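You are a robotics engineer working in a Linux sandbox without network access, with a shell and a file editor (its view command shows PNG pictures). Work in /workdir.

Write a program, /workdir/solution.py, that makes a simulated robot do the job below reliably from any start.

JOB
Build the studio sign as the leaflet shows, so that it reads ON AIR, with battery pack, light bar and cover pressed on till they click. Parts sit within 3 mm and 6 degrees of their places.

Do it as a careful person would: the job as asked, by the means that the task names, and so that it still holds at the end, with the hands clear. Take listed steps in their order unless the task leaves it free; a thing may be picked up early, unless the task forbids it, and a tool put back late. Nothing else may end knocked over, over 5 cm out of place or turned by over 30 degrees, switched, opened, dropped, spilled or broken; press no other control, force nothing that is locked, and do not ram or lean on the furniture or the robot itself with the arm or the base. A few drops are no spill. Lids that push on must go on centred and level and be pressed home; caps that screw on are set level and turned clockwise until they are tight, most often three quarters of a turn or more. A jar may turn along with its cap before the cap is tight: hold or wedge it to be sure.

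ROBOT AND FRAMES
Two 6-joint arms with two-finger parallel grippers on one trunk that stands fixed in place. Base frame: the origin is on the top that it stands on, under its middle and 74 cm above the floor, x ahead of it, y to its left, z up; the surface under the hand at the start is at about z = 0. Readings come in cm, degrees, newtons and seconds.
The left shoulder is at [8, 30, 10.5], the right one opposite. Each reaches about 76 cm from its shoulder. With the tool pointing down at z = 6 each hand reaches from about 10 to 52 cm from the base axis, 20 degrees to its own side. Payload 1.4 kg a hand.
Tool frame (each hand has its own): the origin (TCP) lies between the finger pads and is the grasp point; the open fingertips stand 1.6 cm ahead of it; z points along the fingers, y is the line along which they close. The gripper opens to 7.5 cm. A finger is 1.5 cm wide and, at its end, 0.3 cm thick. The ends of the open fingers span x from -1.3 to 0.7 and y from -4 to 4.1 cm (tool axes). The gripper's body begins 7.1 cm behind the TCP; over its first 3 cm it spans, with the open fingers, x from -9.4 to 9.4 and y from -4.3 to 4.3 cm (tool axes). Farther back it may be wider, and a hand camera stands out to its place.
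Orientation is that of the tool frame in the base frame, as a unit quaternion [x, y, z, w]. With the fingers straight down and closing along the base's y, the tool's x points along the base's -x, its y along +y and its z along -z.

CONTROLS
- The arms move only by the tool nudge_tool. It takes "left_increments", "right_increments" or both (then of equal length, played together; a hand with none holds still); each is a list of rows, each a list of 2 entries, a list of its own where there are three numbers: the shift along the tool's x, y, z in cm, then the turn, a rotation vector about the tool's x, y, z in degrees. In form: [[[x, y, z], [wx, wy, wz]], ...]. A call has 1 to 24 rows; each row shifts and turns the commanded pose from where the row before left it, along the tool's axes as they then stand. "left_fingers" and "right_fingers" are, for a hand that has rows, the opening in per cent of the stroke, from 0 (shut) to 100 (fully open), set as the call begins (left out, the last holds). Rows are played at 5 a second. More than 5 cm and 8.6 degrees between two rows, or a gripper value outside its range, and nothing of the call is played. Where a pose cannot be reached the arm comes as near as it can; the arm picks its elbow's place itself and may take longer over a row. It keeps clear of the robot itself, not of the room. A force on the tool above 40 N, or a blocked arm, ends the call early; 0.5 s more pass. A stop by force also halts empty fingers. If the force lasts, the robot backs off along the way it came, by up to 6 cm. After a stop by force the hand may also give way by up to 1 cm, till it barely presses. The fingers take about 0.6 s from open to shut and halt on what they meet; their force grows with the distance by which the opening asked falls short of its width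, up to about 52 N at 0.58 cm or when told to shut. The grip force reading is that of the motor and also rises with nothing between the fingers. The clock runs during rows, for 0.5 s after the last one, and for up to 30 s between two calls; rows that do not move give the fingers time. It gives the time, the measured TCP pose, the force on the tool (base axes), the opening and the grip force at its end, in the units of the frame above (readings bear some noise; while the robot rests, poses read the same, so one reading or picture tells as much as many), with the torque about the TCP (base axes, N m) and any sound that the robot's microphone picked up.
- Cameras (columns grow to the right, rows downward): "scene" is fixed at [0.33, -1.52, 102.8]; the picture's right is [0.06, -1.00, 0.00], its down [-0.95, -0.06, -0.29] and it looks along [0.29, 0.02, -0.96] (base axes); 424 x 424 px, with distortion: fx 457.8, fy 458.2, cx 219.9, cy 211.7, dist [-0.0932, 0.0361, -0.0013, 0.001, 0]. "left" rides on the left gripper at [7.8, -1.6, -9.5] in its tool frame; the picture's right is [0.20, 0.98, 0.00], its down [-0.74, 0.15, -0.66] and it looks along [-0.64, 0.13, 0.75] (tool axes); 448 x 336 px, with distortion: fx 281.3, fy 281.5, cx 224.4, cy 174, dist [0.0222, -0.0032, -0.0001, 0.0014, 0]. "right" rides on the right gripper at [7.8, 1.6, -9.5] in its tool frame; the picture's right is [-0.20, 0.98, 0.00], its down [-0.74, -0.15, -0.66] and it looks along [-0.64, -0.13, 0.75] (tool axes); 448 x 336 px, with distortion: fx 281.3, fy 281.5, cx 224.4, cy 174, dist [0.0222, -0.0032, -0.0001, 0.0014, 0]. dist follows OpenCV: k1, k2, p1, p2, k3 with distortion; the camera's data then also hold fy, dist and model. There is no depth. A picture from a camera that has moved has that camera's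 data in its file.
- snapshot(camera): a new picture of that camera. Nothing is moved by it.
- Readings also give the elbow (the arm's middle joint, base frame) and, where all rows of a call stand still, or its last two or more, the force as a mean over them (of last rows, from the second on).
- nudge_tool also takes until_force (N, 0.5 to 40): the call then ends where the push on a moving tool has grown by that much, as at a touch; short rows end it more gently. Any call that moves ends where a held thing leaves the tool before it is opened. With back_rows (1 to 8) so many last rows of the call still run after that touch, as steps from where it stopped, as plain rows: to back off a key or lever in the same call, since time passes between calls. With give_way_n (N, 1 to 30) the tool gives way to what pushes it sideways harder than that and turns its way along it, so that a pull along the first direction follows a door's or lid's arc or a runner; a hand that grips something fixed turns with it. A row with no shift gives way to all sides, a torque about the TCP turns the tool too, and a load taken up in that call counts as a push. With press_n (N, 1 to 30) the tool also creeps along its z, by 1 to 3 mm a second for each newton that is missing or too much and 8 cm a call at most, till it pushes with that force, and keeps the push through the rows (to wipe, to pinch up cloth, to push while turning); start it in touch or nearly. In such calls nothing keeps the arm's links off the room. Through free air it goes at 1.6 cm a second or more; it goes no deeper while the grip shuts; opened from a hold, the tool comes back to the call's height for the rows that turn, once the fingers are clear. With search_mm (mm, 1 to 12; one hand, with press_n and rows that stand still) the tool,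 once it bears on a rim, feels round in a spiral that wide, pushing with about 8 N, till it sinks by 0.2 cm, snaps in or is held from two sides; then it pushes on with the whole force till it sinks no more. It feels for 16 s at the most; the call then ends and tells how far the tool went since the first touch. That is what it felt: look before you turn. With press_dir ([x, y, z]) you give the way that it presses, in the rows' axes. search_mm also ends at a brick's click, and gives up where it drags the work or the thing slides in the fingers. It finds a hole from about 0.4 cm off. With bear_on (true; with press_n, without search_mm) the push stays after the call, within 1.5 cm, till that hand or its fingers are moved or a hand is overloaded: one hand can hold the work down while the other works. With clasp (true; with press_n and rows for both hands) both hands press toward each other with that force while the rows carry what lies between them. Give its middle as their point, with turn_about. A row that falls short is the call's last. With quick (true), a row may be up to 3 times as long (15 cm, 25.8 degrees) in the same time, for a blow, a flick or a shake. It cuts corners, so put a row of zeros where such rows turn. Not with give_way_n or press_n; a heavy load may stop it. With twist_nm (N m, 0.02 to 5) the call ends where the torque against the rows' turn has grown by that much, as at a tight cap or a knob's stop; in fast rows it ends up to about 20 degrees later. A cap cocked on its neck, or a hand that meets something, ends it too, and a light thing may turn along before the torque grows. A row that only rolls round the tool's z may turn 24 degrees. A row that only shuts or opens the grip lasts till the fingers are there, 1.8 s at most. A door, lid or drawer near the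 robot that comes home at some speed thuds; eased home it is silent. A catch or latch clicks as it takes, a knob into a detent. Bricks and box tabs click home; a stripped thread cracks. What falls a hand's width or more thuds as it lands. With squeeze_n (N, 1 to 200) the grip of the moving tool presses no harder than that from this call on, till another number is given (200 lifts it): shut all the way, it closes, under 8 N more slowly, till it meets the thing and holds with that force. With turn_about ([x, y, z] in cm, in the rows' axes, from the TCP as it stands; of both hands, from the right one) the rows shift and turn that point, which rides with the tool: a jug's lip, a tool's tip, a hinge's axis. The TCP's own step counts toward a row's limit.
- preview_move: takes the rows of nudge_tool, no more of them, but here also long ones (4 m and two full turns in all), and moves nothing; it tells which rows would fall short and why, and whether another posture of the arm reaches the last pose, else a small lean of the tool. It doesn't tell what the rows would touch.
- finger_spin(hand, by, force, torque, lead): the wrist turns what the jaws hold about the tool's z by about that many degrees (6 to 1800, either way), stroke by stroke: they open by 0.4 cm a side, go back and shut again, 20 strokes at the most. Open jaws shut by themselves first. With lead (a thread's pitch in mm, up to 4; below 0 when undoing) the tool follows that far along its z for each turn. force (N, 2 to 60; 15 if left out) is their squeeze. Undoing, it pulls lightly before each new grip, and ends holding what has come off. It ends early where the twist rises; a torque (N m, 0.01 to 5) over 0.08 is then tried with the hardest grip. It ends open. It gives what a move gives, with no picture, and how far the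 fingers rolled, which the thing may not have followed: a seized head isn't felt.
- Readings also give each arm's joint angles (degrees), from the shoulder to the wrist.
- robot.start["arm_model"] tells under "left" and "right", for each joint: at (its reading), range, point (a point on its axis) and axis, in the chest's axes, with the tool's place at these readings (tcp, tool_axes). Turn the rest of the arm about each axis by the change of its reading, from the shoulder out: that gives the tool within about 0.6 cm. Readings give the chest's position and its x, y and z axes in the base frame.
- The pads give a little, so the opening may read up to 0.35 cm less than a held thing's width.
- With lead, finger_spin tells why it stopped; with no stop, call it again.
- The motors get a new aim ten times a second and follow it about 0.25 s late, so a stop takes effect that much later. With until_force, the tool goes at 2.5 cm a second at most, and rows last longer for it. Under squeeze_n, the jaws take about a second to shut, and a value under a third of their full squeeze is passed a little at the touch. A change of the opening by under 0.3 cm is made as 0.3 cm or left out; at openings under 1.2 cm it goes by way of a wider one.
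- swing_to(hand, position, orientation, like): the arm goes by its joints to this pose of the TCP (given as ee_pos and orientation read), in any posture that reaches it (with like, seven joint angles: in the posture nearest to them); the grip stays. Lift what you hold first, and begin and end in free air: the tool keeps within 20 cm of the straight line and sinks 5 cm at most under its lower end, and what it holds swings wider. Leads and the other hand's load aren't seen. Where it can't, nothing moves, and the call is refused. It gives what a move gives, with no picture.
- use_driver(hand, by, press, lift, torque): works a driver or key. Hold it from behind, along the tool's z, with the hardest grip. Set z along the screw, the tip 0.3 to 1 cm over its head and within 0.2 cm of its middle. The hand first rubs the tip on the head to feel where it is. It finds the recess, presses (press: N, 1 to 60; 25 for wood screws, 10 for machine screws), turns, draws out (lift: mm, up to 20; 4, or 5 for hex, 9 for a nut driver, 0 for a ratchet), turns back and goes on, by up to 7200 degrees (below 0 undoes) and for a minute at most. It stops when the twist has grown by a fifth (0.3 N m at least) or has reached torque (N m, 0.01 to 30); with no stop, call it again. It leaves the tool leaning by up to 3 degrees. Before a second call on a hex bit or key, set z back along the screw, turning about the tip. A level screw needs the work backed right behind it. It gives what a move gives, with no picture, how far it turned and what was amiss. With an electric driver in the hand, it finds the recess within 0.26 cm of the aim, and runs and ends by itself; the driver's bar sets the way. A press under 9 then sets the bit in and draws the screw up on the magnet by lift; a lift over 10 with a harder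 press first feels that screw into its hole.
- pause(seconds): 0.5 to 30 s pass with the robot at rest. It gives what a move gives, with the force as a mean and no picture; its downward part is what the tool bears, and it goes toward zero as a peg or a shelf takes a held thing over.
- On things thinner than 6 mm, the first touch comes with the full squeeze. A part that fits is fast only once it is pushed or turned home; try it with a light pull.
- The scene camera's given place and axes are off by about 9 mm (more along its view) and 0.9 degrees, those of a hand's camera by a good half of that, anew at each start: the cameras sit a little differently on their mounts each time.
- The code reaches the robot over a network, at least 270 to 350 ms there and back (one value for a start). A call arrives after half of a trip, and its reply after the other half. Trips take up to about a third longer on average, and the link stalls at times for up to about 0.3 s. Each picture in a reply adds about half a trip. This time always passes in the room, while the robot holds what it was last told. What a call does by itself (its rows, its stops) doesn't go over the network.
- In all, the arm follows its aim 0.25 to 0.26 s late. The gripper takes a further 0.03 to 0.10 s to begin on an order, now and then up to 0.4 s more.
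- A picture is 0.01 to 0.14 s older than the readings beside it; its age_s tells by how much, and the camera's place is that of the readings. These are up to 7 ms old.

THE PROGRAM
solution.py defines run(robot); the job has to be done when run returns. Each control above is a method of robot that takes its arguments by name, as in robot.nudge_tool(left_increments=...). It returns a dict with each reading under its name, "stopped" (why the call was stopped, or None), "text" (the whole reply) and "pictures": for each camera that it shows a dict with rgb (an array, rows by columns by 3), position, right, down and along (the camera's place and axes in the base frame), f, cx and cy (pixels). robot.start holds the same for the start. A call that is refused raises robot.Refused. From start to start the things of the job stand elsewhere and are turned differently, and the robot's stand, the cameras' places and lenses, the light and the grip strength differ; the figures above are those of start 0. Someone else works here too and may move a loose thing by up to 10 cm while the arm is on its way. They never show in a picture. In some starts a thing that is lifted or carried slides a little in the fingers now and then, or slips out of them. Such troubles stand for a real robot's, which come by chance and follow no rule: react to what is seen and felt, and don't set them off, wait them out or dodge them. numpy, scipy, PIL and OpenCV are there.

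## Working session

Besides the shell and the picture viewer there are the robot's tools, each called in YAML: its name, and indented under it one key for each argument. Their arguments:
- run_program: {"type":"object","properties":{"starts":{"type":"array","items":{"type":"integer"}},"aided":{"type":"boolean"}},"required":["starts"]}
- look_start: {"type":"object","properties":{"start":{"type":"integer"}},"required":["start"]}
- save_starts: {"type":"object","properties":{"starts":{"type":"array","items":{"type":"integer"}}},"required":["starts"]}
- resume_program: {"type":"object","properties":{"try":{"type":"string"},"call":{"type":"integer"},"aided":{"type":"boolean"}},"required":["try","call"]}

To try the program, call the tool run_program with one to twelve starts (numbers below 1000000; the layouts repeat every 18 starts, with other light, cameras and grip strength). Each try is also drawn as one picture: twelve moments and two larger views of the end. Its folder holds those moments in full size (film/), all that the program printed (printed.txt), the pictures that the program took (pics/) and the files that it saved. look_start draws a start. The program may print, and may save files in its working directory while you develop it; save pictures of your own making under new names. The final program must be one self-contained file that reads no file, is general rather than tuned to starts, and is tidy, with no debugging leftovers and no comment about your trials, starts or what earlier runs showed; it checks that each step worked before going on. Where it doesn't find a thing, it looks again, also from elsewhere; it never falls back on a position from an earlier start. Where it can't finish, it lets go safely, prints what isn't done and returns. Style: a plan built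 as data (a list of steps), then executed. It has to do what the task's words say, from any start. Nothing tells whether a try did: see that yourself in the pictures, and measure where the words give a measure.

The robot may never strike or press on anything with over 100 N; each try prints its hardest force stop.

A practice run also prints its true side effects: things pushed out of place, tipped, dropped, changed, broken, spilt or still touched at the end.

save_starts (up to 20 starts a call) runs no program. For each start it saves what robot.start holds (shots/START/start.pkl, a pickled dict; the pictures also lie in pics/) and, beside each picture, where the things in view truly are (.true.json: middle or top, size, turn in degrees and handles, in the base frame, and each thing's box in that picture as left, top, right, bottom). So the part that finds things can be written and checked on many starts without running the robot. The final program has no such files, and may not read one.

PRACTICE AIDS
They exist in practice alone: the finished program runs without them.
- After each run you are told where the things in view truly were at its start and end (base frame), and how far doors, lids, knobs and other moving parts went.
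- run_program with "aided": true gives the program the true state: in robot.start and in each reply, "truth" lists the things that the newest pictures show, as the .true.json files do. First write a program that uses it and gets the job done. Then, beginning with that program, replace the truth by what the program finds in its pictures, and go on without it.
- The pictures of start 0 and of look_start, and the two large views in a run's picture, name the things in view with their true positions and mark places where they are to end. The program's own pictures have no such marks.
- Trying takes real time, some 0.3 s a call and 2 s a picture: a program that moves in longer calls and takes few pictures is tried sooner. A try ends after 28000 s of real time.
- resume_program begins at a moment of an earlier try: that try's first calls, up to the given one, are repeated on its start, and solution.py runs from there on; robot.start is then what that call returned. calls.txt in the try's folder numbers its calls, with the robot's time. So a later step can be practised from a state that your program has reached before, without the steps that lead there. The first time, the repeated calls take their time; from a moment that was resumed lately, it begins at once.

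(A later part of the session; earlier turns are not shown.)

```bash
cd /workdir && cat src/l_skills.py src/m_seat.py src/n_job.py
```

```text
# ---------------------------------------------------------------- handling the parts

TIPS = np.array([(-0.15, -1, 1.6), (-0.15, 1, 1.6), (0, 0, -1.0)])
IN_OTHER_HAND = np.diag([0.5, 0.5, 0.5, 1.5, 1.5, 1.5]) ** 2
TRANSFERS = 6


def underside(part):
    return part.shape.corners[::2]


class Hands:
    """Picks parts up, passes them on and puts them down."""

    def __init__(self, world, eyes, finder, planner):
        self.world, self.eyes, self.finder, self.planner = world, eyes, finder, planner

    def held(self, arm):
        """The present hold as an option for the planner."""
        grasp = copy.copy(arm.grasp)
        grasp.T = inv(arm.hold)
        return Option(0, arm, grasp)

    def watcher(self, arm, place):
        """Takes the other hand to where it sees the held part come down on a place; None if it cannot get there."""
        part = arm.part
        keep_clear = [b for h in (0, part.depth + 3) for b in arm.boxes(arm.joints(shift(0, 0, h) @ place @ inv(arm.hold)))]
        low = apply(shift(0, 0, part.depth + 0.5) @ place, underside(part))
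        points = np.vstack([low, (low + low.mean(0)) / 2, low + (0, 0, part.shape.high[2] / 2)])
        return self.eyes.go_to_see([self.world.other(arm)], points, 26 if part.long else 20,
                                   lambda sight: 10 * (np.abs(sight @ place[:3, 1]) - 0.7) ** 2 + 10 * (sight[:, 2] + 0.55) ** 2,
                                   [part], keep_clear)

    def check_hold(self, arm, slack, watcher=None):
        """Looks how the part sits in the hand."""
        part, views = arm.part, [self.eyes.look(eye) for eye in (arm, watcher) if eye]
        if part.tall and not watcher:
            views.append(self.eyes.scene())
        h0 = arm.hold  #DBG
        hold, fit = self.eyes.measure_held(arm, views, slack)
        if fit < 0.55:
            wider = self.eyes.measure_held(arm, views, 1.2)
            print('  narrow %.2f wide %.2f' % (fit, wider[1]))  #DBG
            if wider[1] > max(0.5, fit + 0.15):
                hold, fit = wider
        if fit > 0.38:
            arm.hold = hold
        print('  hold', ' '.join('%.2f' % v.fit for v in views), 'fit %.2f' % fit, untwist(arm.hold @ inv(h0), h0[:3, 3]), off_truth(part, arm.pose() @ arm.hold))  #DBG
        if part.lamps is not None and fit > 0.45:
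            lit = glow(self.finder.study(views[0], [part]), part, arm.pose() @ arm.hold, self.eyes.occluders([part]))
            print('  glow', lit)  #DBG
            if lit < -0.8:
                arm.hold, arm.grasp = arm.hold @ part.upside_down, copy.copy(arm.grasp)
                arm.grasp.T = part.upside_down @ arm.grasp.T
                raise Trouble(f"the {part.name} is held the wrong way up")

    def grip(self, part, option, sight):
        """Lines the open hand up with the part as sight finds it in a view, closes in and shuts the fingers on it."""
        arm, grasp = option.arm, option.grasp
        for _ in range(3):
            place = sight(self.eyes.look(arm))
            tools = self.planner.ways_in(part, grasp, place, option.lean)
            if np.linalg.norm((apply(inv(tools[-1]) @ arm.pose(), FINGERTIP) - FINGERTIP)[:2]) < 0.35:
                break
            arm.slide(tools[-1])
        for goal, step in ((tools[1], 0.7), (tools[0], 0.35)):
            arm.slide(goal, step=step)
            if (inv(goal) @ arm.pose())[2, 3] < -0.8:
                grasp.cost += 1.5
                arm.relax()
                arm.slide(tools[-1])
                raise Trouble(f"something is in the way of the {arm.side} hand")
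        arm.settle(tools[0], TIPS, 0.15, 2)
        arm.fingers(0)
        print('  closed', grasp.width, arm.opening, untwist(inv(grasp.T) @ inv(place) @ arm.pose(), FINGERTIP))  #DBG
        if not max(-0.45, -0.6 * grasp.width) < arm.opening - grasp.width < 0.2:
            grasp.cost += 1.5
            arm.fingers(min(STROKE, max(arm.opening, grasp.width) + RELEASE_GAP))
            arm.slide(tools[-1])
            raise Trouble(f"the fingers missed the {part.name}")
        arm.part, arm.grasp, arm.hold = part, grasp, grasp.between_pads(inv(arm.pose()) @ place)

    def open_at(self, option, part, place, opening, make_way=2):
        """Takes a hand to where its approach to a part begins."""
        arm = option.arm
        if opening < arm.opening:
            arm.fingers(opening)
        self.world.travel(arm, arm.joints(self.planner.ways_in(part, option.grasp, place, option.lean)[-1]), make_way)
        if opening > arm.opening + 0.2:
            arm.fingers(opening)

    def pick_up(self, part, option):
        self.open_at(option, part, part.pose, option.opening)
        try:
            self.grip(part, option, lambda view: self.finder.sight(part, view))
        finally:
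            part.doubt = None
        option.arm.slide(shift(0, 0, LIFT) @ option.arm.pose(), step=0.5)

    def let_go(self, arm):
        part, grasp = arm.part, self.held(arm).grasp
        part.pose, part.doubt, arm.part = arm.pose() @ arm.hold, LEVEL + PROPPED / 4, None
        arm.fingers(min(STROKE, grasp.width + RELEASE_GAP))
        arm.slide(arm.pose() @ shift(0, 0, -stand_off(part, grasp)), step=0.5)

    def set_down(self, arm, place):
        part = arm.part
        self.world.travel(arm, arm.joints(shift(0, 0, LIFT) @ place @ inv(arm.hold)))
        self.check_hold(arm, 0.4)
        arm.slide(shift(0, 0, 0.8) @ place @ inv(arm.hold))
        arm.slide(shift(0, 0, -0.2) @ place @ inv(arm.hold), step=0.2, touching=True)
        print('  down', untwist(arm.pose() @ arm.hold @ inv(place), place[:3, 3]))  #DBG
        self.let_go(arm)
        part.pose = place

    def put_aside(self, arm):
        """Sets the held part down wherever there is room for it."""
        part, grasp = arm.part, self.held(arm).grasp
        self.planner.survey()
        obstacles = self.world.obstacles([part])
        places = self.planner.spots(part, min(ATTITUDES, key=lambda R: R[2] @ grasp.T[:3, 2]))
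        strains = self.planner.strain(arm, (places @ grasp.T)[:, None])
        for place in places[np.argsort(strains)[:60]]:
            if np.isfinite(self.planner.put(arm, part, grasp, place, LIFT, obstacles)):
                return self.set_down(arm, place)
        raise Trouble(f"there is no room to put the {part.name} down")

    def hand_over(self, giver, place, option):
        part, sightings = giver.part, []

        def sight(view):
            expected, doubt = (sightings[-1], IN_OTHER_HAND / 4) if sightings else (giver.pose() @ giver.hold, IN_OTHER_HAND)
            doubt = doubt + sum(self.world.calibration.uncertainty(arm.side, arm.q, apply(expected, part.middle))
                                for arm in (giver, option.arm))
            seen, fit = self.eyes.fit_part(part, expected, [view], doubt)
            print('  hand-over %.2f fit %.2f' % (view.fit, fit), untwist(seen @ inv(expected), apply(seen, part.middle)), off_truth(part, seen))  #DBG
            if fit > 0.45:
                sightings.append(seen)
            if not sightings:
                raise Trouble(f"the {part.name} is not clearly seen in the {giver.side} hand")
            return sightings[-1]

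        self.world.travel(giver, giver.joints(place @ inv(giver.hold)))
        self.check_hold(giver, 0.4)
        self.open_at(option, part, giver.pose() @ giver.hold, min(STROKE, option.grasp.width + APPROACH_GAP), 0)
        self.grip(part, option, sight)
        self.let_go(giver)

    def bring(self, part):
        """Takes the part, by as many transfers as it needs, into a hand that can seat it; gives that hand and the seat."""
        for _ in range(TRANSFERS):
            if not self.world.holder(part):
                picks = self.planner.picks(part, part.pose, part.grasps)
                move = self.planner.next_move(part, picks)
                print(' pick', move.arm.side, move.move, round(move.cost, 1), move.grasp.width, move.grasp.T[:3, 2], move.arm.reply['t'])  #DBG
                self.pick_up(part, next(pick for pick in picks if (pick.arm, pick.grasp) == (move.arm, move.grasp)))
            arm = self.world.holder(part)
            move = self.planner.next_move(part, [self.held(arm)])
            print(' move', arm.side, move.move, round(move.cost, 1), arm.grasp.T[:3, 2], arm.reply['t'])  #DBG
            if move.move == "seat":
                return arm, move.seat
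            if move.move == "set down":
                self.set_down(arm, move.place)
            else:
                self.hand_over(arm, move.place, move.taker)
        raise Trouble(f"the {part.name} could not be brought to its place")


# ---------------------------------------------------------------- fitting the parts into the sign

HOVER, ENTERED, CAPTURE, FLEX = 0.5, 0.6, 0.12, 0.017
DIPS, ENTRIES = 8, 3
PRESSES, POKES = (15, 21, 26), (20, 27, 33)
REACHES = (0.25, 0.3, 0.35, 0.4, 0.45, 0.5, 0.55, 0.6)
ZIGZAG = [reach * (-1) ** k * Y for k, reach in enumerate(REACHES)]
STAR = [reach * rot(Z, 153 * k) @ Y for k, reach in enumerate(np.repeat(REACHES[:5], 2))]


def wiggle(force):
    """A push straight down that sways round a little, to help a part down its lead-in."""
    return [-Z * force * 0.6] + [force * (0.3 * rot(Z, turn) @ X - Z) for turn in range(0, 576, 72)] + [-Z * force]


def captured(landings, holes, blur):
    return 1 / (1 + np.exp(np.minimum(30, (cdist(landings, holes, "chebyshev") - CAPTURE) / blur)))


class Opening:
    """The opening for a held part. Both ends of the part's underside are given as offsets from its rim, the first end first."""

    def __init__(self, arm, seat, end):
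        self.arm, half = arm, arm.part.shape.high[0]
        self.turn = np.eye(4) if end > 0 else HALF_TURN
        self.rim = shift(0, 0, arm.part.depth) @ seat @ self.turn
        self.marks = np.array([(half, 0, 0), (-half, 0, 0)])

    def point(self, end):
        return apply(self.arm.hold @ self.turn, self.marks[end])

    def ends(self):
        return apply(inv(self.rim) @ self.arm.pose() @ self.arm.hold @ self.turn, self.marks) - self.marks

    def tool(self, ends):
        first, second = self.marks + ends
        along = unit(first - second)
        across = unit(np.cross(Z, along))
        place = pose(np.column_stack([along, across, np.cross(along, across)]), (first + second) / 2)
        return self.rim @ place @ self.turn @ inv(self.arm.hold)

    def sinks(self):
        """Tells whether a short part has gone in; one that stands in the lead-in is helped by a push."""
        depth = -self.ends()[:, 2].mean()
        for force, least in ((5, -1), (10, -0.08)):
            if least < depth < 0.45:
                self.arm.push(self.arm.hold[:3, 3], wiggle(force))
                depth = -self.ends()[:, 2].mean() - FLEX * force
                print('       push', force, '%.2f' % depth)  #DBG
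        return depth > 0.35

    def dip(self):
        """Dips a short part onto the rim, each time where the opening is now most likely to be, until it goes in."""
        holes = lattice(*[np.arange(-0.6, 0.61, 0.06)] * 2, [0])
        chances, correction = np.exp(-0.5 * (holes ** 2).sum(1) / 0.16 ** 2), np.zeros(3)
        for _ in range(DIPS):
            aim = holes[(captured(holes, holes, 0.05) @ chances).argmax()]
            self.arm.slide(*[self.tool(aim + correction + h * Z) for h in (1.0, 0.7, -0.65)], step=0.3, touching=True)
            landing = self.ends().mean(0) * (1, 1, 0)
            print('     dip', aim[:2], self.ends().ravel())  #DBG
            if self.sinks():
                return np.abs(self.ends().mean(0)[:2]).max() < 0.7
            chances *= 1 - 0.7 * captured([landing], holes, 0.03)[0]
            correction = np.clip(correction - 0.6 * (landing - aim), -0.5, 0.5)
            self.arm.relax()
        return False

    def rub(self, hover, end, strokes, holding=(0, 0, 0)):
        """Bears on the rim with one end of a long part and rubs about until it sinks in; gives how deep it is then.

        Meanwhile the first end can be kept where it is by a holding force.
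        """
        arm, point = self.arm, self.point(end)
        weight, steady = arm.bias_for(point, -Z), arm.bias_for(self.point(0), self.rim[:3, :3] @ holding)
        softness = -arm.jacobian(point)[2] @ weight
        most = min(5, 2 / softness, (40 if arm.part.tall else 28) / np.linalg.norm(arm.pose()[:2, :3] @ point))
        force, windup, trim, searched = min(3, most, 0.75 / softness), 0.4, np.zeros((2, 3)), (strokes is STAR, 1, 0)
        aim = hover.copy()
        aim[end, 2] = -0.1
        arm.slide(self.tool(hover), step=0.25, touching=True)
        arm.slide(self.tool(hover), start=self.tool(hover), bias=steady)
        arm.slide(self.tool(aim), start=self.tool(hover), step=0.2, bias=steady + weight * force)
        for stroke in [*strokes, None]:
            depth, miss = -self.ends()[end, 2], self.ends() - aim
            print('     rub', end, self.ends().ravel(), 'w %.2f F %.1f' % (windup, force), trim.ravel())  #DBG
            if abs(miss[end, 1]) > 0.95 or end and miss[0, 0] > 0.55:
                return -math.inf
            if depth > min(ENTERED, 0.55 * arm.part.depth) or stroke is None:
                return depth if abs(miss[end, 1]) < 0.6 else -math.inf
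            if end:
                trim[:, 2] = np.maximum(-1, trim[:, 2] - 0.7 * np.maximum(0, miss[:, 2] - 0.3))
            elif strokes is ZIGZAG:
                trim[:, 0] = np.clip(trim[0, 0] - 0.5 * miss[0, 0], -0.5, 0.3)
            way = unit((stroke - miss[end]) * searched + 0.01 * stroke)
            goal, force = aim + trim, min(most, 1.2 * force)
            goal[end] += stroke + windup * way - max(0, depth) * Z
            arm.slide(self.tool(goal), step=0.22, bias=steady + weight * force)
            short = (stroke - (self.ends() - aim)[end]) * searched
            windup = np.clip(windup + 0.5 * short @ way, 0, 1.3)
            trim[end] += 0.5 * short


class Fitter:
    """Brings a held part into its opening and presses it home."""

    def __init__(self, world, hands):
        self.world, self.hands = world, hands

    def height(self, arm, seat):
        """How far the highest corner of the held part's underside is above its seat."""
        return apply(arm.pose() @ arm.hold, underside(arm.part))[:, 2].max() - seat[2, 3]

    def enter(self, arm, seat, watcher):
        """Brings the part a little way into its opening: a short part at once, a long one end by end."""
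        part = arm.part
        in_slot = part.long and not part.on_pins
        first = np.outer((HOVER, HOVER + part.long + 0.9 * part.tall), Z) - in_slot * (0.35 - 0.2 * part.tall) * X
        opening = max((Opening(arm, seat, end) for end in (1, -1)),
                      key=lambda o: min(6, leeway(arm.joints(o.tool(first)))) - np.linalg.norm(o.point(0)) / 10)
        arm.slide(opening.tool(first + 0.5 * Z), step=0.5)
        self.hands.check_hold(arm, 0.15, watcher)
        if not part.long:
            return opening.dip()
        if opening.rub(first, 0, ZIGZAG if in_slot else STAR) < 0.4:
            return False
        found = opening.ends()[0] * (part.on_pins, 1, 0) + 0.1 * in_slot * X
        second = found + np.outer((-min(1.2, 0.8 * part.depth), HOVER + 0.2), Z)
        if part.tall:
            return opening.rub(second, 1, ZIGZAG, 2 * X) > 0.4
        return opening.rub(second, 1, ZIGZAG, in_slot * X - 1.3 * Z) > 0.1

    def lower(self, arm, seat):
        """Runs a tall part down between its rails; tells whether it got to the bottom."""
        for level in (5.5, 3, 1.5, -0.3):
            arm.slide(shift(0, 0, level) @ seat @ inv(arm.hold), step=0.45, touching=True)
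            print('   lower', level, '%.2f' % self.height(arm, seat))  #DBG
            if self.height(arm, seat) > max(level, 0) + 1.2:
                return False
        return True

    def press(self, arm, point, forces):
        """Presses down with a point (tool frame), harder each time, until there is a click."""
        for force in forces:
            if not arm.clicked:
                arm.push(point, [-Z * force * share for share in (0.7, 0.9, 1, 1)])
                print('   press', force, arm.clicked, apply(arm.pose(), point), arm.reply[arm.side + '_force'])  #DBG
                if arm.hitch:
                    break
        arm.relax()

    def press_home(self, arm, seat, watcher):
        """Presses the held part down; tells whether it clicked or is seen to stand at the bottom of its opening."""
        part = arm.part
        if part.clicks:
            self.press(arm, arm.hold[:3, 3], PRESSES)
        else:
            for force in (5, 9):
                arm.push(arm.hold[:3, 3], wiggle(force))
                print('   seat push', force, '%.2f' % self.height(arm, seat))  #DBG
                if arm.hitch or self.height(arm, seat) < 0.2:
                    break
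            arm.relax()
        if not (arm.clicked or part.tall):
            self.hands.check_hold(arm, 0.25, watcher)
            print('   height %.2f' % self.height(arm, seat), 'apart %.2f' % part.apart(arm.pose() @ arm.hold, seat), off_truth(part, seat))  #DBG
        return arm.clicked or self.height(arm, seat) < 0.55 + 0.2 * part.tall

    def insert(self, arm, seat, watcher):
        """One go at putting the held part in; tells whether it may be let go."""
        try:
            entered = self.enter(arm, seat, watcher) or arm.clicked
            print('  entered', entered, arm.reply['t'], off_truth(arm.part, seat))  #DBG
            return entered and (not arm.part.tall or self.lower(arm, seat)) and self.press_home(arm, seat, watcher)
        except Trouble as trouble:
            print('  in insert:', trouble)  #DBG
            if arm.part is None:
                raise trouble
            return arm.clicked

    def seat(self, arm, seat):
        """Seats the held part and lets go of it. One that will not go in is lifted clear, and its grasp falls from favour."""
        part, watcher = arm.part, None
        self.world.travel(arm, arm.joints(shift(0, 0, part.depth + 2.5) @ seat @ inv(arm.hold)))
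        arm.clicked = False
        for attempt in range(ENTRIES):
            if watcher is None and (attempt or part.needs_watching):
                watcher = self.hands.watcher(arm, seat)
            self.hands.check_hold(arm, 0.5, watcher)
            if self.insert(arm, seat, watcher):
                part.seated = part.clicks and arm.clicked
                self.hands.let_go(arm)
                part.pose = seat
                return
            arm.slide(shift(0, 0, part.depth + 1.8 - self.height(arm, seat)) @ arm.pose(), step=0.4)
        arm.grasp.cost += 7 * (not part.tall)
        raise Trouble(f"the {part.name} did not go into its place")

    def poke(self, part):
        """Presses a part that stands on its catch with the shut fingertips until it clicks."""
        planner, seat = self.hands.planner, part.seats[0]
        option = cheapest(planner.picks(part, seat, part.pokes, [(0, 0, 0)]))
        if option is None:
            raise Trouble(f"no hand can press on the {part.name}")
        arm, tools = option.arm, planner.ways_in(part, option.grasp, shift(0, 0, 0.2) @ seat)
        option.grasp.cost += 2
        self.hands.open_at(option, part, seat, 0)
        arm.slide(tools[2])
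        self.hands.eyes.look(arm)
        arm.slide(tools[1], step=0.35)
        arm.settle(tools[1], FINGERTIP[None], 0.15, 2)
        arm.clicked = False
        arm.slide(shift(0, 0, -0.2) @ tools[0], step=0.25, touching=True)
        print('  poke', arm.side, option.grasp.T[:3, 2], off_truth(part, seat))  #DBG
        self.press(arm, apply(inv(option.grasp.T), part.shape.high[2] * Z), POKES)
        part.seated, part.doubt = arm.clicked, None
        arm.slide(tools[-1])
        if not part.seated:
            raise Trouble(f"the {part.name} did not click")


# ---------------------------------------------------------------- the job

LETTERS = ["letter " + name for name in "ONRIA"]
LEAFLET_ORDER = ["battery pack", "light bar", *LETTERS, "red panel", "cover"]
PLAN = ([("wake", side + " arm") for side in SIDE] + [("survey", "work board")]
        + [("calibrate", side + " arm") for side in SIDE]
        + [("find", name) for name in LEAFLET_ORDER] + [("fit", name) for name in LEAFLET_ORDER]
        + [("park", side + " arm") for side in SIDE])
TRIES = {"wake": 5, "survey": 5, "calibrate": 4, "find": 2, "fit": 12, "park": 4}
RAISED = [np.array([0.0, 12, 70, 84, 90, 0]), np.array([0.0, -20, 96, 80, 90, 0])]
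BEARINGS = ((-60, 34, 0), (10, 28, 8), (-25, 30, -4), (40, 30, 4), (-90, 28, 8))


class Job:
    """The steps of the plan. Each raises Trouble unless it has seen to it that it is done, and may be run again."""

    def __init__(self, robot):
        self.world = World(robot, [battery_pack(), light_bar(), *map(letter, LETTER_Y), red_panel(), sign_cover()])
        self.eyes, self.planner = Eyes(robot, self.world), Planner(self.world)
        self.finder = Finder(self.world, self.eyes)
        self.hands = Hands(self.world, self.eyes, self.finder, self.planner)
        self.fitter = Fitter(self.world, self.hands)
        self.things = {**self.world.parts, **{side + " arm": arm for side, arm in self.world.arms.items()}}

    def wake(self, arm):
        """Raises the arm out of the picture and finds how its camera sits."""
        if np.abs(arm.q - PARKED).max() > 20:
            self.world.go_along(arm, [arm.q, *RAISED, PARKED])
        if self.eyes.calibrate_mount(arm) < 0.55:
            self.world.go_along(arm, [arm.q, arm.q + (3, 0, 0, -4, 0, 0)])
            raise Trouble(f"the {arm.side} camera does not show the fingers clearly")

    def survey(self, _):
        """Finds the board and the leaflet. The panel and the cover will first be looked for in their holders."""
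        self.finder.find_leaflet(self.eyes.find_site())
        self.world.parts["red panel"].pose = PANEL_CLIPS @ pose(rot(X, -3), (0, -0.22, 0))
        self.world.parts["cover"].pose = COVER_RESTS

    def calibrate(self, arm):
        """Looks at the plinth from several sides until the arm's true place is known."""
        side, good = SIDE[arm.side], 0
        for bearing, distance, aside in BEARINGS:
            along = rot(Z, bearing * side) @ rot(Y, 55) @ X
            points = lattice((-11, -2), (-10, 10), [PLINTH_TOP]) + side * aside * Y
            if self.eyes.go_to_see([arm], points, distance, lambda sight: 8 * (1 - sight @ along)):
                good += self.eyes.look(arm).fit > 0.55
            if good == 2:
                return
        raise Trouble(f"the {arm.side} camera does not show the board clearly")

    def find(self, part):
        self.finder.locate(part)

    def fit(self, part):
        """Brings the part to its place. A click shows that it is home; parts without a catch are looked at."""
        if part.seated:
            return
        if not self.world.holder(part):
            self.finder.review()
            self.finder.locate(part)
        if not part.is_home():
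            self.fitter.seat(*self.hands.bring(part))
            if part.seated:
                return
            self.finder.confirm(part)
            if not part.is_home():
                raise Trouble(f"the {part.name} is not in its place")
        if part.clicks:
            self.fitter.poke(part)
        part.pose, part.seated = part.seats[0], True

    def park(self, arm):
        self.world.travel(arm, PARKED)

    def give_up(self):
        """Puts down what a hand still holds and takes the hands clear."""
        for arm in self.world.arms.values():
                if arm.part is not None:
                    self.hands.put_aside(arm)
                self.park(arm)


def run(robot):
    job = Job(robot)
    for number, (action, name) in enumerate(PLAN):
        for failures in range(TRIES[action]):
            job.world.think_again(failures)
            try:
                print('==', action, name, clock(job))  #DBG
                getattr(job, action)(job.things.get(name))
                break
            except Exception as trouble:
                print(f"{action} {name}: {trouble}")
                if not isinstance(trouble, Trouble): print(traceback.format_exc())  #DBG
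        else:
            if action != "find":
                job.give_up()
                print("Not done: " + ", ".join(" ".join(step) for step in PLAN[number:]))
                return
    print("The sign is built.")
```

```bash
cd /workdir && cat src/c_models.py src/j_plan.py
```

```text
# ---------------------------------------------------------------- the work board (its middle is the origin of the site)

BOARD_HALF, BOARD_TOP = (14.5, 35.0), 0.6
PLINTH_X, PLINTH_HALF, PLINTH_TOP, SLOT_FLOOR = -6.35, (5.15, 13.0), 3.2, 2.2
LETTER_X, PANEL_X, BAR_X, BATTERY_X = -10.125, -8.32, -6.715, -3.425
LETTER_Y = {"O": 8.7, "N": 4.9, "A": -1.1, "I": -4.9, "R": -8.7}
POST_TOP, PIN_Y, PIN_TOP = 10.82, 12.12, 11.62
SLOTS = ([centred(LETTER_X, y, 1.29, 3.39) for y in LETTER_Y.values()]
         + [centred(PANEL_X, 0, 0.52, 22.85), centred(BAR_X, 0, 1.52, 20.13), centred(BATTERY_X, 0, 3.33, 2.73)])
SOCKETS, SOCKET_TOP = ((-8.5, 22), (-8.5, 31), (0, 22), (0, 31), (8.5, 26.5)), 1.49


def site_shape():
    rim = centred(PLINTH_X, 0, 2 * PLINTH_HALF[0], 2 * PLINTH_HALF[1])
    prisms = [Prism([rim] + SLOTS, SLOT_FLOOR, PLINTH_TOP), Prism([rim], BOARD_TOP, SLOT_FLOOR, rims=()),
              Prism([centred(0, 0, 2 * BOARD_HALF[0], 2 * BOARD_HALF[1])], 0, BOARD_TOP)]
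    for s in (-1, 1):
        prisms.append(Prism([centred(PANEL_X, s * 12.11, 1.52, 1.38)], PLINTH_TOP, POST_TOP))
        prisms += [Prism([centred(PANEL_X + dx, s * 11.12, 0.5, 0.6)], PLINTH_TOP, POST_TOP) for dx in (-0.51, 0.51)]
        prisms.append(Prism([oval(PANEL_X, s * PIN_Y, 0.34, 0.34, n=12)], POST_TOP, PIN_TOP, rims=(1,)))
    prisms += [Prism([centred(x, y, 2.42, 4.62), centred(x, y, 1.38, 3.48)], BOARD_TOP, SOCKET_TOP) for x, y in SOCKETS]
    return Shape(prisms, 0.6)


SITE = site_shape()


# ---------------------------------------------------------------- the parts (origin: middle of the underside; x: length)

UPRIGHT, HALF_TURN = pose(rot(X, 90)), pose(rot(Z, 180))
FINGERTIP = np.array([-0.15, 0, 1.6])


class Grasp:
    """A way to hold a part: the tool's pose in the part's frame, the width between the pads and a cost."""

    def __init__(self, tip, along, closing, width, cost):
        self.T = pose(tool_axes(along, closing), tip) @ shift(-FINGERTIP)
        self.width, self.cost = width, cost

    def between_pads(self, hold):
        """The nearest pose of the part in the tool frame that the shut pads allow."""
        return inv(self.T @ twist(untwist(inv(hold @ self.T), FINGERTIP) * (1, 0, 1, 0, 1, 0), FINGERTIP))


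def fan(middle, depth, along, closing, width, cost, tilts=range(-45, 46, 15)):
    """Grasps that lean about their closing line, the fingertips reaching depth beyond middle."""
    found = []
    for sign in (-1, 1):
        for tilt in tilts:
            leaning = rot(sign * closing, tilt) @ along
            tip = np.array(middle, float) + depth * leaning - 0.6 * abs(math.sin(math.radians(tilt))) * along * (depth == 0)
            found.append(Grasp(tip, leaning, sign * closing, width, cost + ((tilt + 10) / 50) ** 2))
    return found


WHITE, GREEN, BLACK, RED, YELLOW = range(5)
ALL_SIDES = (Z, X, -X, Y, -Y, -Z)


def filling(shape, grain):
    """A lattice of points inside a shape."""
    points = lattice(*[np.linspace(a + 0.1, b - 0.1, math.ceil((b - a) / grain)) for a, b in zip(shape.low, shape.high)])
    return points[shape.cuts(points, points + 1e-3)]


def resting(shape, centre, up):
    """The pose in which a shape comes to rest on a level top with about that side up, its centre over the origin."""
    faces, down = ConvexHull(shape.points).equations, -up
    heights = -faces[:, :3] @ centre - faces[:, 3]
    for _ in range(3):
        face = (heights / np.maximum(faces[:, :3] @ down, 1e-6)).argmin()
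        down = faces[face, :3]
    return pose(tool_axes(-down, np.roll(up, 1)).T, heights[face] * Z) @ shift(-centre)


class Part:
    """A part of the sign: its model, how it may be held, where it belongs and where it is."""

    def __init__(self, name, shape, colour, sides, seat, entry, grasps, reversible=True, clicks=False):
        self.name, self.shape, self.colour, self.grasps, self.clicks = name, shape, colour, grasps, clicks
        self.long, self.on_pins = shape.high[0] > 5, entry == PIN_TOP
        self.symmetries = [np.eye(4), HALF_TURN][:1 + reversible]
        self.seats = [pose(rot(Z, -90), seat) @ symmetry for symmetry in self.symmetries]
        self.depth = entry - seat[2]
        self.tall = self.depth > 2
        self.needs_watching = self.tall or self.on_pins or name == "letter I"
        self.middle = (shape.low + shape.high) / 2
        self.face = Y if shape.high[2] > 5 else Z
        self.upside_down = turn_at(rot(X, 180), self.middle)
        self.boxes = [box(shape.low, shape.high)]
        self.balls = shell_balls(shape)
        self.grain = 0.4 if self.long else 0.2
        self.body = filling(shape, self.grain)
        self.paint = np.full(len(self.body), colour)
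        self.lamps = None
        self.pokes = fan(shape.high[2] * Z, 0, -Z, Y, 0, 0, (-15, 0, 15)) + fan(shape.high[2] * Z, 0, -Z, Y, 0, 3, (-30, 30, 45))
        self.rests = [resting(shape, self.body.mean(0), up) for up in sides]
        self.pose, self.last_pose, self.doubt, self.seated = None, None, None, False

    def lose(self, last_pose):
        self.pose, self.last_pose, self.doubt, self.seated = None, last_pose, None, False

    def is_home(self):
        """Tells whether the part has been seen at its seat or, if it has a catch, standing on that."""
        return self.doubt is not None and self.apart(self.pose, self.seats[0]) < (0.55 if self.clicks else 0.4)

    def apart(self, A, B):
        """How far the corners of the part lie apart in two poses, its symmetry allowed for."""
        return min(np.linalg.norm(apply(A @ symmetry, self.shape.corners) - apply(B, self.shape.corners), axis=1).max()
                   for symmetry in self.symmetries)


def squarish(rx, low, high, power, n):
    c, s = np.array(oval(0, 0, 1, 1, n=n)).T
    return list(zip(rx * np.sign(c) * np.abs(c) ** power, (low + high + (high - low) * np.sign(s) * np.abs(s) ** power) / 2))


def serif(height, side):
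    return oval(0.72 * side, height, 0.36, 0.36, -90 * side, 180 - 90 * side, 5)


GLYPHS = {
    "O": [squarish(1.62, 1.05, 5.77, 0.74, 28), squarish(0.87, 1.76, 5.04, 0.68, 20)],
    "N": [[(-1.63, 1.15), (-0.87, 1.15), (-0.87, 4.34), (0.79, 1.15), (1.63, 1.15), (1.63, 5.77), (0.87, 5.77),
           (0.87, 2.6), (-0.78, 5.77), (-1.63, 5.77)]],
    "A": [[(-1.63, 1.15), (-0.85, 1.15), (-0.61, 2.04), (0.61, 2.04), (0.85, 1.15), (1.63, 1.15), (0.39, 5.77),
           (-0.39, 5.77)], [(-0.39, 2.82), (0.39, 2.82), (0, 4.39)]],
    "I": [serif(1.5, 1) + [(0.38, 1.86), (0.38, 5.04)] + serif(5.4, 1)
          + serif(5.4, -1) + [(-0.38, 5.04), (-0.38, 1.86)] + serif(1.5, -1)],
    "R": [[(-1.63, 1.15), (-0.88, 1.15), (-0.88, 2.91), (-0.22, 2.91), (0.79, 1.15), (1.65, 1.15), (0.6, 2.99)]
          + oval(0.16, 4.34, 1.36, 1.43, -54, 90, 9) + [(-1.63, 5.77)],
          [(-0.88, 3.67)] + oval(0.09, 4.36, 0.68, 0.69, -90, 90, 7) + [(-0.88, 5.05)]]}
GLYPH_WAISTS = {"O": (3.4, 3.25), "N": (3.4, 3.25), "R": (4.2, 3.2), "I": (5.0, 2.15)}


def letter(name):
    shape = Shape([Prism(GLYPHS[name], -0.56, 0.56, UPRIGHT), block(-1.65, 1.65, -0.6, 0.6, 0, 1.15)], 0.25)
    grasps = fan((0, 0, 4.5), 1.4, -Z, Y, 1.15, 0, range(-60, 61, 15)) + fan((0, 0, 1.4), 0.2, Z, Y, 1.15, 2, (-30, 0, 30))
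    for s in (-1, 1):
        grasps += fan((0, 0, 0.8), 0.1, s * X, Y, 1.15, 1) + fan((0, 0, 3.4), 0.4, s * X, Y, 1.15, 2)
        grasps += fan((0, 0.35 * s, 0.6), 0, s * Y, X, 3.3, 0.5)
        grasps += fan((-1.1 * (name == "N"), 0.35 * s, 2.9), 0, s * Y, Z, 5.8, 4, (-30, -15, 0, 15, 30))
    if name in GLYPH_WAISTS:
        height, width = GLYPH_WAISTS[name]
        grasps += fan((0, 0, height), 0.8, -Z, X, width, 2, range(-60, 61, 15))
        for s in (-1, 1):
            grasps += fan((0, 0.35 * s, height), 0, s * Y, X, width, 2, (-30, -15, 0, 15, 30))
    else:
        grasps += fan((0, 0, 0.25), 0, -Z, X, 3.3, 3)
    sides = {"O": (Z, X, Y), "A": (Z, X, Y), "I": (Z, X, Y, -Z), "N": ALL_SIDES, "R": ALL_SIDES[:5]}[name]
    return Part("letter " + name, shape, WHITE, sides, (LETTER_X, LETTER_Y[name], SLOT_FLOOR), PLINTH_TOP, grasps,
                reversible=name not in "NR")


def mark(ring, z):
    return Prism([ring], z - 0.01, z, rims=(1,), uprights=False)


def battery_pack():
    shape = Shape([block(-1.3, 1.3, -1.6, 1.6, 0.25, 2.8), block(-1.1, 1.1, -1.4, 1.4, 0, 0.25, rims=(0,), uprights=False)],
                  0.25, [block(-1.3, 1.3, -1.6, 1.6, 0, 1.75, rims=(1,), uprights=False)])
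    axes = ((X, 2.6), (Y, 3.2), (Z, 2.8))
    grasps = [grasp for along, _ in axes for s in (-1, 1) for closing, width in axes if closing is not along
              for grasp in fan((0, 0, 1.55), 0, s * along, closing, width, 0, range(-60, 61, 15))]
    part = Part("battery pack", shape, GREEN, (Z, X, Y, -Z), (BATTERY_X, 0, SLOT_FLOOR), PLINTH_TOP, grasps, clicks=True)
    part.paint[part.body[:, 2] < 1.75] = BLACK
    return part


def light_bar():
    lamps = [mark(centred(x, 0, 0.55, 0.55), 2.2) for x in np.arange(-8.8, 9, 1.6)]
    shape = Shape([block(-10, 10, -0.7, 0.7, 0, 2.2)], 0.4, lamps)
    grasps = []
    for x in (-6, -3, 0, 3, 6):
        grasps += fan((x, 0, 1.3), 0, -Z, Y, 1.4, abs(x) / 2) + fan((x, 0, 1.1), 0, Z, Y, 1.4, abs(x) / 2, (-30, 0, 30))
        for s in (-1, 1):
            grasps += fan((x, 0.45 * s, 1.1), 0, s * Y, Z, 2.2, abs(x) / 6)
    part = Part("light bar", shape, WHITE, (Z, Y), (BAR_X, 0, SLOT_FLOOR), PLINTH_TOP, grasps, clicks=True)
    part.lamps = lattice(np.arange(-9.6, 9.7, 0.15), np.arange(-0.6, 0.7, 0.15), [2.2])
    return part


def red_panel():
    grasps = [grasp for x in (-6, -3, 0, 3, 6) for grasp in fan((x, 0, 6.2), 0, -Z, Y, 0.4, abs(x) / 3, range(-60, 61, 15))]
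    shape = Shape([block(-11.35, 11.35, -0.2, 0.2, 0, 8.5)], 0.4)
    return Part("red panel", shape, RED, (Z, Y), (PANEL_X, 0, SLOT_FLOOR), POST_TOP, grasps)


def sign_cover():
    shape = Shape([block(-13, 13, -2.7, 2.7, 0, 0.9)], 0.4, [mark(oval(s * PIN_Y, 0, 0.42, 0.42, n=10), 0.9) for s in (-1, 1)])
    grasps = [grasp for x in (-6, -3, 0, 3, 6) for z, cost in ((-0.35, 0), (0.2, 2))
              for grasp in fan((x, 0, z), 0, -Z, Y, 5.4, cost + abs(x) / 2)]
    return Part("cover", shape, BLACK, (Z, Y), (PANEL_X, 0, POST_TOP), PIN_TOP, grasps, clicks=True)


# ---------------------------------------------------------------- choosing hands and grasps

LIFT, RELEASE_GAP = 3.0, 1.0
APPROACH_GAP = 2.4
PICK_STYLES = ((APPROACH_GAP, 0, 0), (1.3, 0, 1.5), (1.3, 6, 5), (1.3, -6, 5), (1.2, 12, 10), (1.2, -12, 10),
               (1.6, 20, 17), (1.6, -20, 17))
ATTITUDES = [np.eye(3)] + [rot(axis, angle) for axis in (X, Y) for angle in (-90, 90)]
MEETING_TURNS = Rotation.random(1500, random_state=1).as_matrix()
MEETING_PLACES = lattice((24, 31), (-9, 0, 9), (21, 28))


def stand_off(part, grasp):
    """How far the hand goes back from a grasp until its fingertips are well clear of the part."""
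    return apply(inv(grasp.T), part.shape.corners)[:, 2].min().clip(-4.5, 0) * -1 + 3.6


class Option:
    """One way of doing a move, with its cost."""

    def __init__(self, cost, arm, grasp, **details):
        self.cost, self.arm, self.grasp, self.lean = cost, arm, grasp, np.eye(4)
        self.__dict__.update(details)


def cheapest(options):
    return min(options, key=lambda option: option.cost, default=None)


class Planner:
    """Works out which hand takes a part, how, and whether it must be set down or handed over on its way."""

    def __init__(self, world):
        self.world = world
        self.rooted = None

    def strain(self, arm, tools):
        """A cost for each run of tool poses (..., k, 4, 4); infinite where one is out of reach."""
        spare = leeway(arm.joints(tools)).min(-1)
        return np.where(spare > 2, 12 / np.maximum(spare, 2), np.inf)

    def tightness(self, arm, tools, opening, obstacles):
        """A cost for poses that lead away from a part, the first of them at the part; infinite where one collides."""
        centres, radii, _ = self.world.balls(arm, arm.joints(tools), opening)
        radii = radii + 0.4 * (radii > 1.5)
        obstacles = obstacles + self.rooted[self.world.other(arm).side]
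        room = np.minimum(clearance(centres, radii, obstacles, 2), self.world.own_clearance(arm, centres, radii))
        return math.inf if room.min() < 0.1 or room[-1] < 0.4 else 1.2 / (room[1:].min() + 0.15)

    def ways_in(self, part, grasp, place, lean=np.eye(4)):
        back = stand_off(part, grasp)
        return np.array([place @ grasp.T @ lean @ shift(0, 0, -d) for d in (0, 1, (1 + back) / 2, back)])

    def pick(self, arm, part, grasp, place, obstacles, styles):
        """The grasp as an option, with a narrower opening or a sideways lean if the room calls for it."""
        if (place @ grasp.T)[2, 2] > -0.3:
            return None
        best = None
        for extra, angle, penalty in styles:
            if best and grasp.cost + penalty > best.cost:
                break
            opening = min(STROKE, grasp.width + extra)
            lean = turn_at(rot(X, angle), FINGERTIP) @ shift(0, 0, -opening / 2 * math.sin(math.radians(abs(angle))))
            tools = self.ways_in(part, grasp, place, lean)
            cost = grasp.cost + penalty + self.strain(arm, np.vstack([tools, [shift(0, 0, LIFT) @ tools[0]]]))
            if np.isfinite(cost):
                cost += self.tightness(arm, tools, opening, obstacles)
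            if cost < (best.cost if best else math.inf):
                best = Option(cost, arm, grasp, opening=opening, lean=lean)
        return best

    def put(self, arm, part, grasp, place, rise, obstacles):
        """The cost of lowering the part onto a place from rise above it, letting go and drawing back."""
        down = np.array([shift(0, 0, h) @ place @ grasp.T for h in (0, 1, rise / 2, rise)])
        away = self.ways_in(part, grasp, place)
        cost = grasp.cost + self.strain(arm, np.vstack([down, away]))
        if np.isfinite(cost):
            cost += max(0, arm.drag(down[-1]) - 8) / 2
        for tools, opening in ((away, grasp.width + RELEASE_GAP), (down, grasp.width)):
            if np.isfinite(cost):
                cost += self.tightness(arm, tools, opening, obstacles) / 2
        return cost

    def survey(self):
        self.rooted = {side: self.world.rooted(arm) for side, arm in self.world.arms.items()}

    def picks(self, part, place, grasps, styles=PICK_STYLES):
        self.survey()
        obstacles = self.world.obstacles([part])
        found = [self.pick(arm, part, grasp, place, obstacles, styles) for arm in self.world.arms.values() for grasp in grasps]
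        return [option for option in found if option]

    def seatings(self, part, holds=None):
        obstacles = self.world.obstacles([part])
        holds = holds or [(arm, grasp) for arm in self.world.arms.values() for grasp in part.grasps]
        found = [cheapest(Option(self.put(arm, part, grasp, seat, part.depth + 2, obstacles) + 1.5 * grasp.cost,
                                 arm, grasp, seat=seat) for seat in part.seats)
                 for arm, grasp in holds if grasp.T[2, 2] < -0.3]
        return [option for option in found if np.isfinite(option.cost)]

    def spots(self, part, attitude):
        """Free places on the board or the table for the part, turned about the vertical from an attitude."""
        resting = pose(attitude) @ shift(-part.middle)
        resting[2, 3] -= apply(resting, part.shape.corners)[:, 2].min()
        reach = np.linalg.norm(apply(resting, part.shape.corners)[:, :2], axis=1).max()
        points = lattice(np.arange(-24, 12, 2.5), np.arange(-32, 33, 2.5))
        beyond = (np.abs(points) - BOARD_HALF).max(1)
        points = np.column_stack([points, np.where(beyond < 0, BOARD_TOP, 0)])[np.abs(beyond) > min(reach, 3.5) + 0.7]
        turns = np.array([pose(rot(Z, turn)) for turn in range(0, 360, 20)])
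        places = np.array([shift(point) @ turns for point in points]).reshape(-1, 4, 4)
        feeler = np.unique(np.round(apply(resting, part.balls[:, :3]) * (1, 1, 0) / 1.5) * 1.5, axis=0) + (0, 0, 2.4)
        centres = feeler @ places[:, :3, :3].transpose(0, 2, 1) + places[:, None, :3, 3]
        obstacles = [b for b in self.world.obstacles([part]) if b is not BOARD]
        return places[clearance(centres, np.full(len(feeler), 2.3), obstacles) > 0] @ resting

    def relay(self, part, firsts, lasts, attitude=np.eye(3)):
        """The best of the first holds for setting the part down so that one of the last holds can take it up."""
        places, obstacles = self.spots(part, attitude), self.world.obstacles([part])
        firsts, lasts = [sorted((o for o in options if attitude[2] @ o.grasp.T[:3, 2] < -0.3), key=lambda o: o.cost)[:14]
                         for options in (firsts, lasts)]
        if not (len(places) and firsts and lasts):
            return None
        tables = [np.array([o.cost + self.strain(o.arm, (places @ o.grasp.T @ shift(0, 0, -2))[:, None]) for o in options])
                  for options in (firsts, lasts)]
        hope = tables[0].min(0) + tables[1].min(0) + self.world.disfavour(places[:, :3, 0]) / 2
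        best = None
        for k in np.argsort(hope)[:60]:
            if not hope[k] < (best.cost - 1.5 if best else math.inf):
                break
            first = cheapest(Option(firsts[i].cost + self.put(firsts[i].arm, part, firsts[i].grasp, places[k], LIFT, obstacles),
                                    firsts[i].arm, firsts[i].grasp) for i in np.argsort(tables[0][:, k])[:3])
            onward = [(lasts[i].cost, self.pick(lasts[i].arm, part, lasts[i].grasp, places[k], obstacles, PICK_STYLES[:1]))
                      for i in np.argsort(tables[1][:, k])[:3]]
            cost = first.cost + min([c + option.cost for c, option in onward if option], default=math.inf)
            if cost < (best.cost if best else math.inf):
                best = Option(cost, first.arm, first.grasp, move="set down", place=places[k])
        return best

    def hand_gap(self, part, giver, taker):
        """The least gap between two hands on one part, while the one comes and the other leaves."""
        def hand(option, extra, back):
            return carried(option.grasp.T @ shift(0, 0, -back), gripper_balls(option.arm.mount, option.grasp.width + extra))

        holding, taking = hand(giver, 0, 0), hand(taker, 0, 0)
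        return min([ball_gap(holding, hand(taker, APPROACH_GAP, back)) for back in (0, 2.5)]
                   + [ball_gap(taking, hand(giver, RELEASE_GAP, back)) for back in (0, 2.5)])

    def meeting(self, part, giver, taker, places, hope, obstacles):
        """The first of the places where both arms are clear of each other and of the room."""
        for k in np.argsort(hope)[:25]:
            if np.isinf(hope[k]):
                break
            tools = [self.ways_in(part, o.grasp, places[k])[[0, -1]] for o in (giver, taker)]
            if np.isinf(self.strain(giver.arm, tools[0]) + self.strain(taker.arm, tools[1])):
                continue
            postures = [o.arm.joints(T) for o, T in zip((giver, taker), tools)]
            links = [link_boxes(self.world.calibration.forward(o.arm.side, q[0])[1]) for o, q in zip((giver, taker), postures)]
            if all(self.world.room(o.arm, q, o.grasp.width + 2, obstacles + other).min() > 2.5
                   for o, q, other in zip((giver, taker), postures, links[::-1])):
                return k
        return None

    def hand_over(self, part, givers, takers):
        """The best pair of holds, and a place in the air where the part can go from the one to the other.

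        The cameras should look down there, away from the leaflet and the wall, which are as white as the letters.
        """
        places = np.tile(np.eye(4), (len(MEETING_PLACES), len(MEETING_TURNS), 1, 1))
        places[..., :3, :3] = MEETING_TURNS
        places[..., :3, 3] = MEETING_PLACES[:, None] - MEETING_TURNS @ part.middle
        places = (self.world.calibration.base() @ places).reshape(-1, 4, 4)
        obstacles, tables, best = self.world.obstacles([part]), {}, None

        def table(option):
            if option not in tables:
                tools = places @ option.grasp.T
                sight = tools[:, :3, :3] @ unit(FINGERTIP + Z - option.arm.mount[:3, 3])
                tables[option] = (self.strain(option.arm, tools[:, None]) + (1 + tools[:, 2, 2]) ** 2
                                  + 4 * np.maximum(0, sight @ unit(X + Z) + 0.35))
            return tables[option]

        pairs = sorted(((a.cost + b.cost, a, b) for a in givers for b in takers if a.arm is not b.arm), key=lambda p: p[0])
        for cost, giver, taker in pairs[:1500]:
            if best and cost + 3 > best.cost:
                break
            between = self.hand_gap(part, giver, taker)
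            if between > 0.5:
                hope = table(giver) + table(taker) + self.world.disfavour(places[:, :3, 0])
                cost += 2 / between
                if cost + hope.min() < (best.cost if best else math.inf):
                    k = self.meeting(part, giver, taker, places, hope, obstacles)
                    if k is not None and cost + hope[k] < (best.cost if best else math.inf):
                        best = Option(cost + hope[k], giver.arm, giver.grasp, move="hand over", place=places[k], taker=taker)
        return best

    def onward_holds(self, part, seatings):
        """All holds from which one more transfer should lead to a hold for seating."""
        found = []
        for arm in self.world.arms.values():
            takers = sorted((s for s in seatings if s.arm is not arm), key=lambda s: s.cost)[:6]
            for grasp in part.grasps:
                option = Option(grasp.cost + 4, arm, grasp)
                hand = carried(grasp.T, gripper_balls(arm.mount, grasp.width + RELEASE_GAP))
                if (grasp.T[2, 2] < -0.6 and (hand[:, 2] - hand[:, 3]).min() > 0.2
                        or any(self.hand_gap(part, option, taker) > 0.6 for taker in takers)):
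                    found.append(option)
        return found

    def next_move(self, part, holds):
        """Of the holds that the part may be in, the best, with what to do next: seat, set down or hand over."""
        self.survey()
        seatings = self.seatings(part)
        options = [Option(hold.cost + s.cost, s.arm, s.grasp, move="seat", seat=s.seat) for hold in holds
                   for s in ([s for s in seatings if (s.arm, s.grasp) == (hold.arm, hold.grasp)]
                             if hold.grasp in part.grasps else self.seatings(part, [(hold.arm, hold.grasp)]))]

        def consider(search, effort, lasts, *more):
            if holds and lasts and (cheapest(holds).cost + cheapest(lasts).cost + effort + 2
                                    < min([option.cost for option in options], default=math.inf)):
                option = search(part, holds, lasts, *more)
                if option:
                    option.cost += effort
                    options.append(option)

        consider(self.relay, 4, seatings * (not part.tall))
        consider(self.hand_over, 3, seatings)
        if not options:
            onward = self.onward_holds(part, seatings)
            consider(self.relay, 4, onward, max(ATTITUDES, key=lambda R: R[2] @ part.pose[2, :3]))
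            consider(self.hand_over, 3, onward)
        if not options:
            raise Trouble(f"no way to take the {part.name} to its place")
        return cheapest(options)
```

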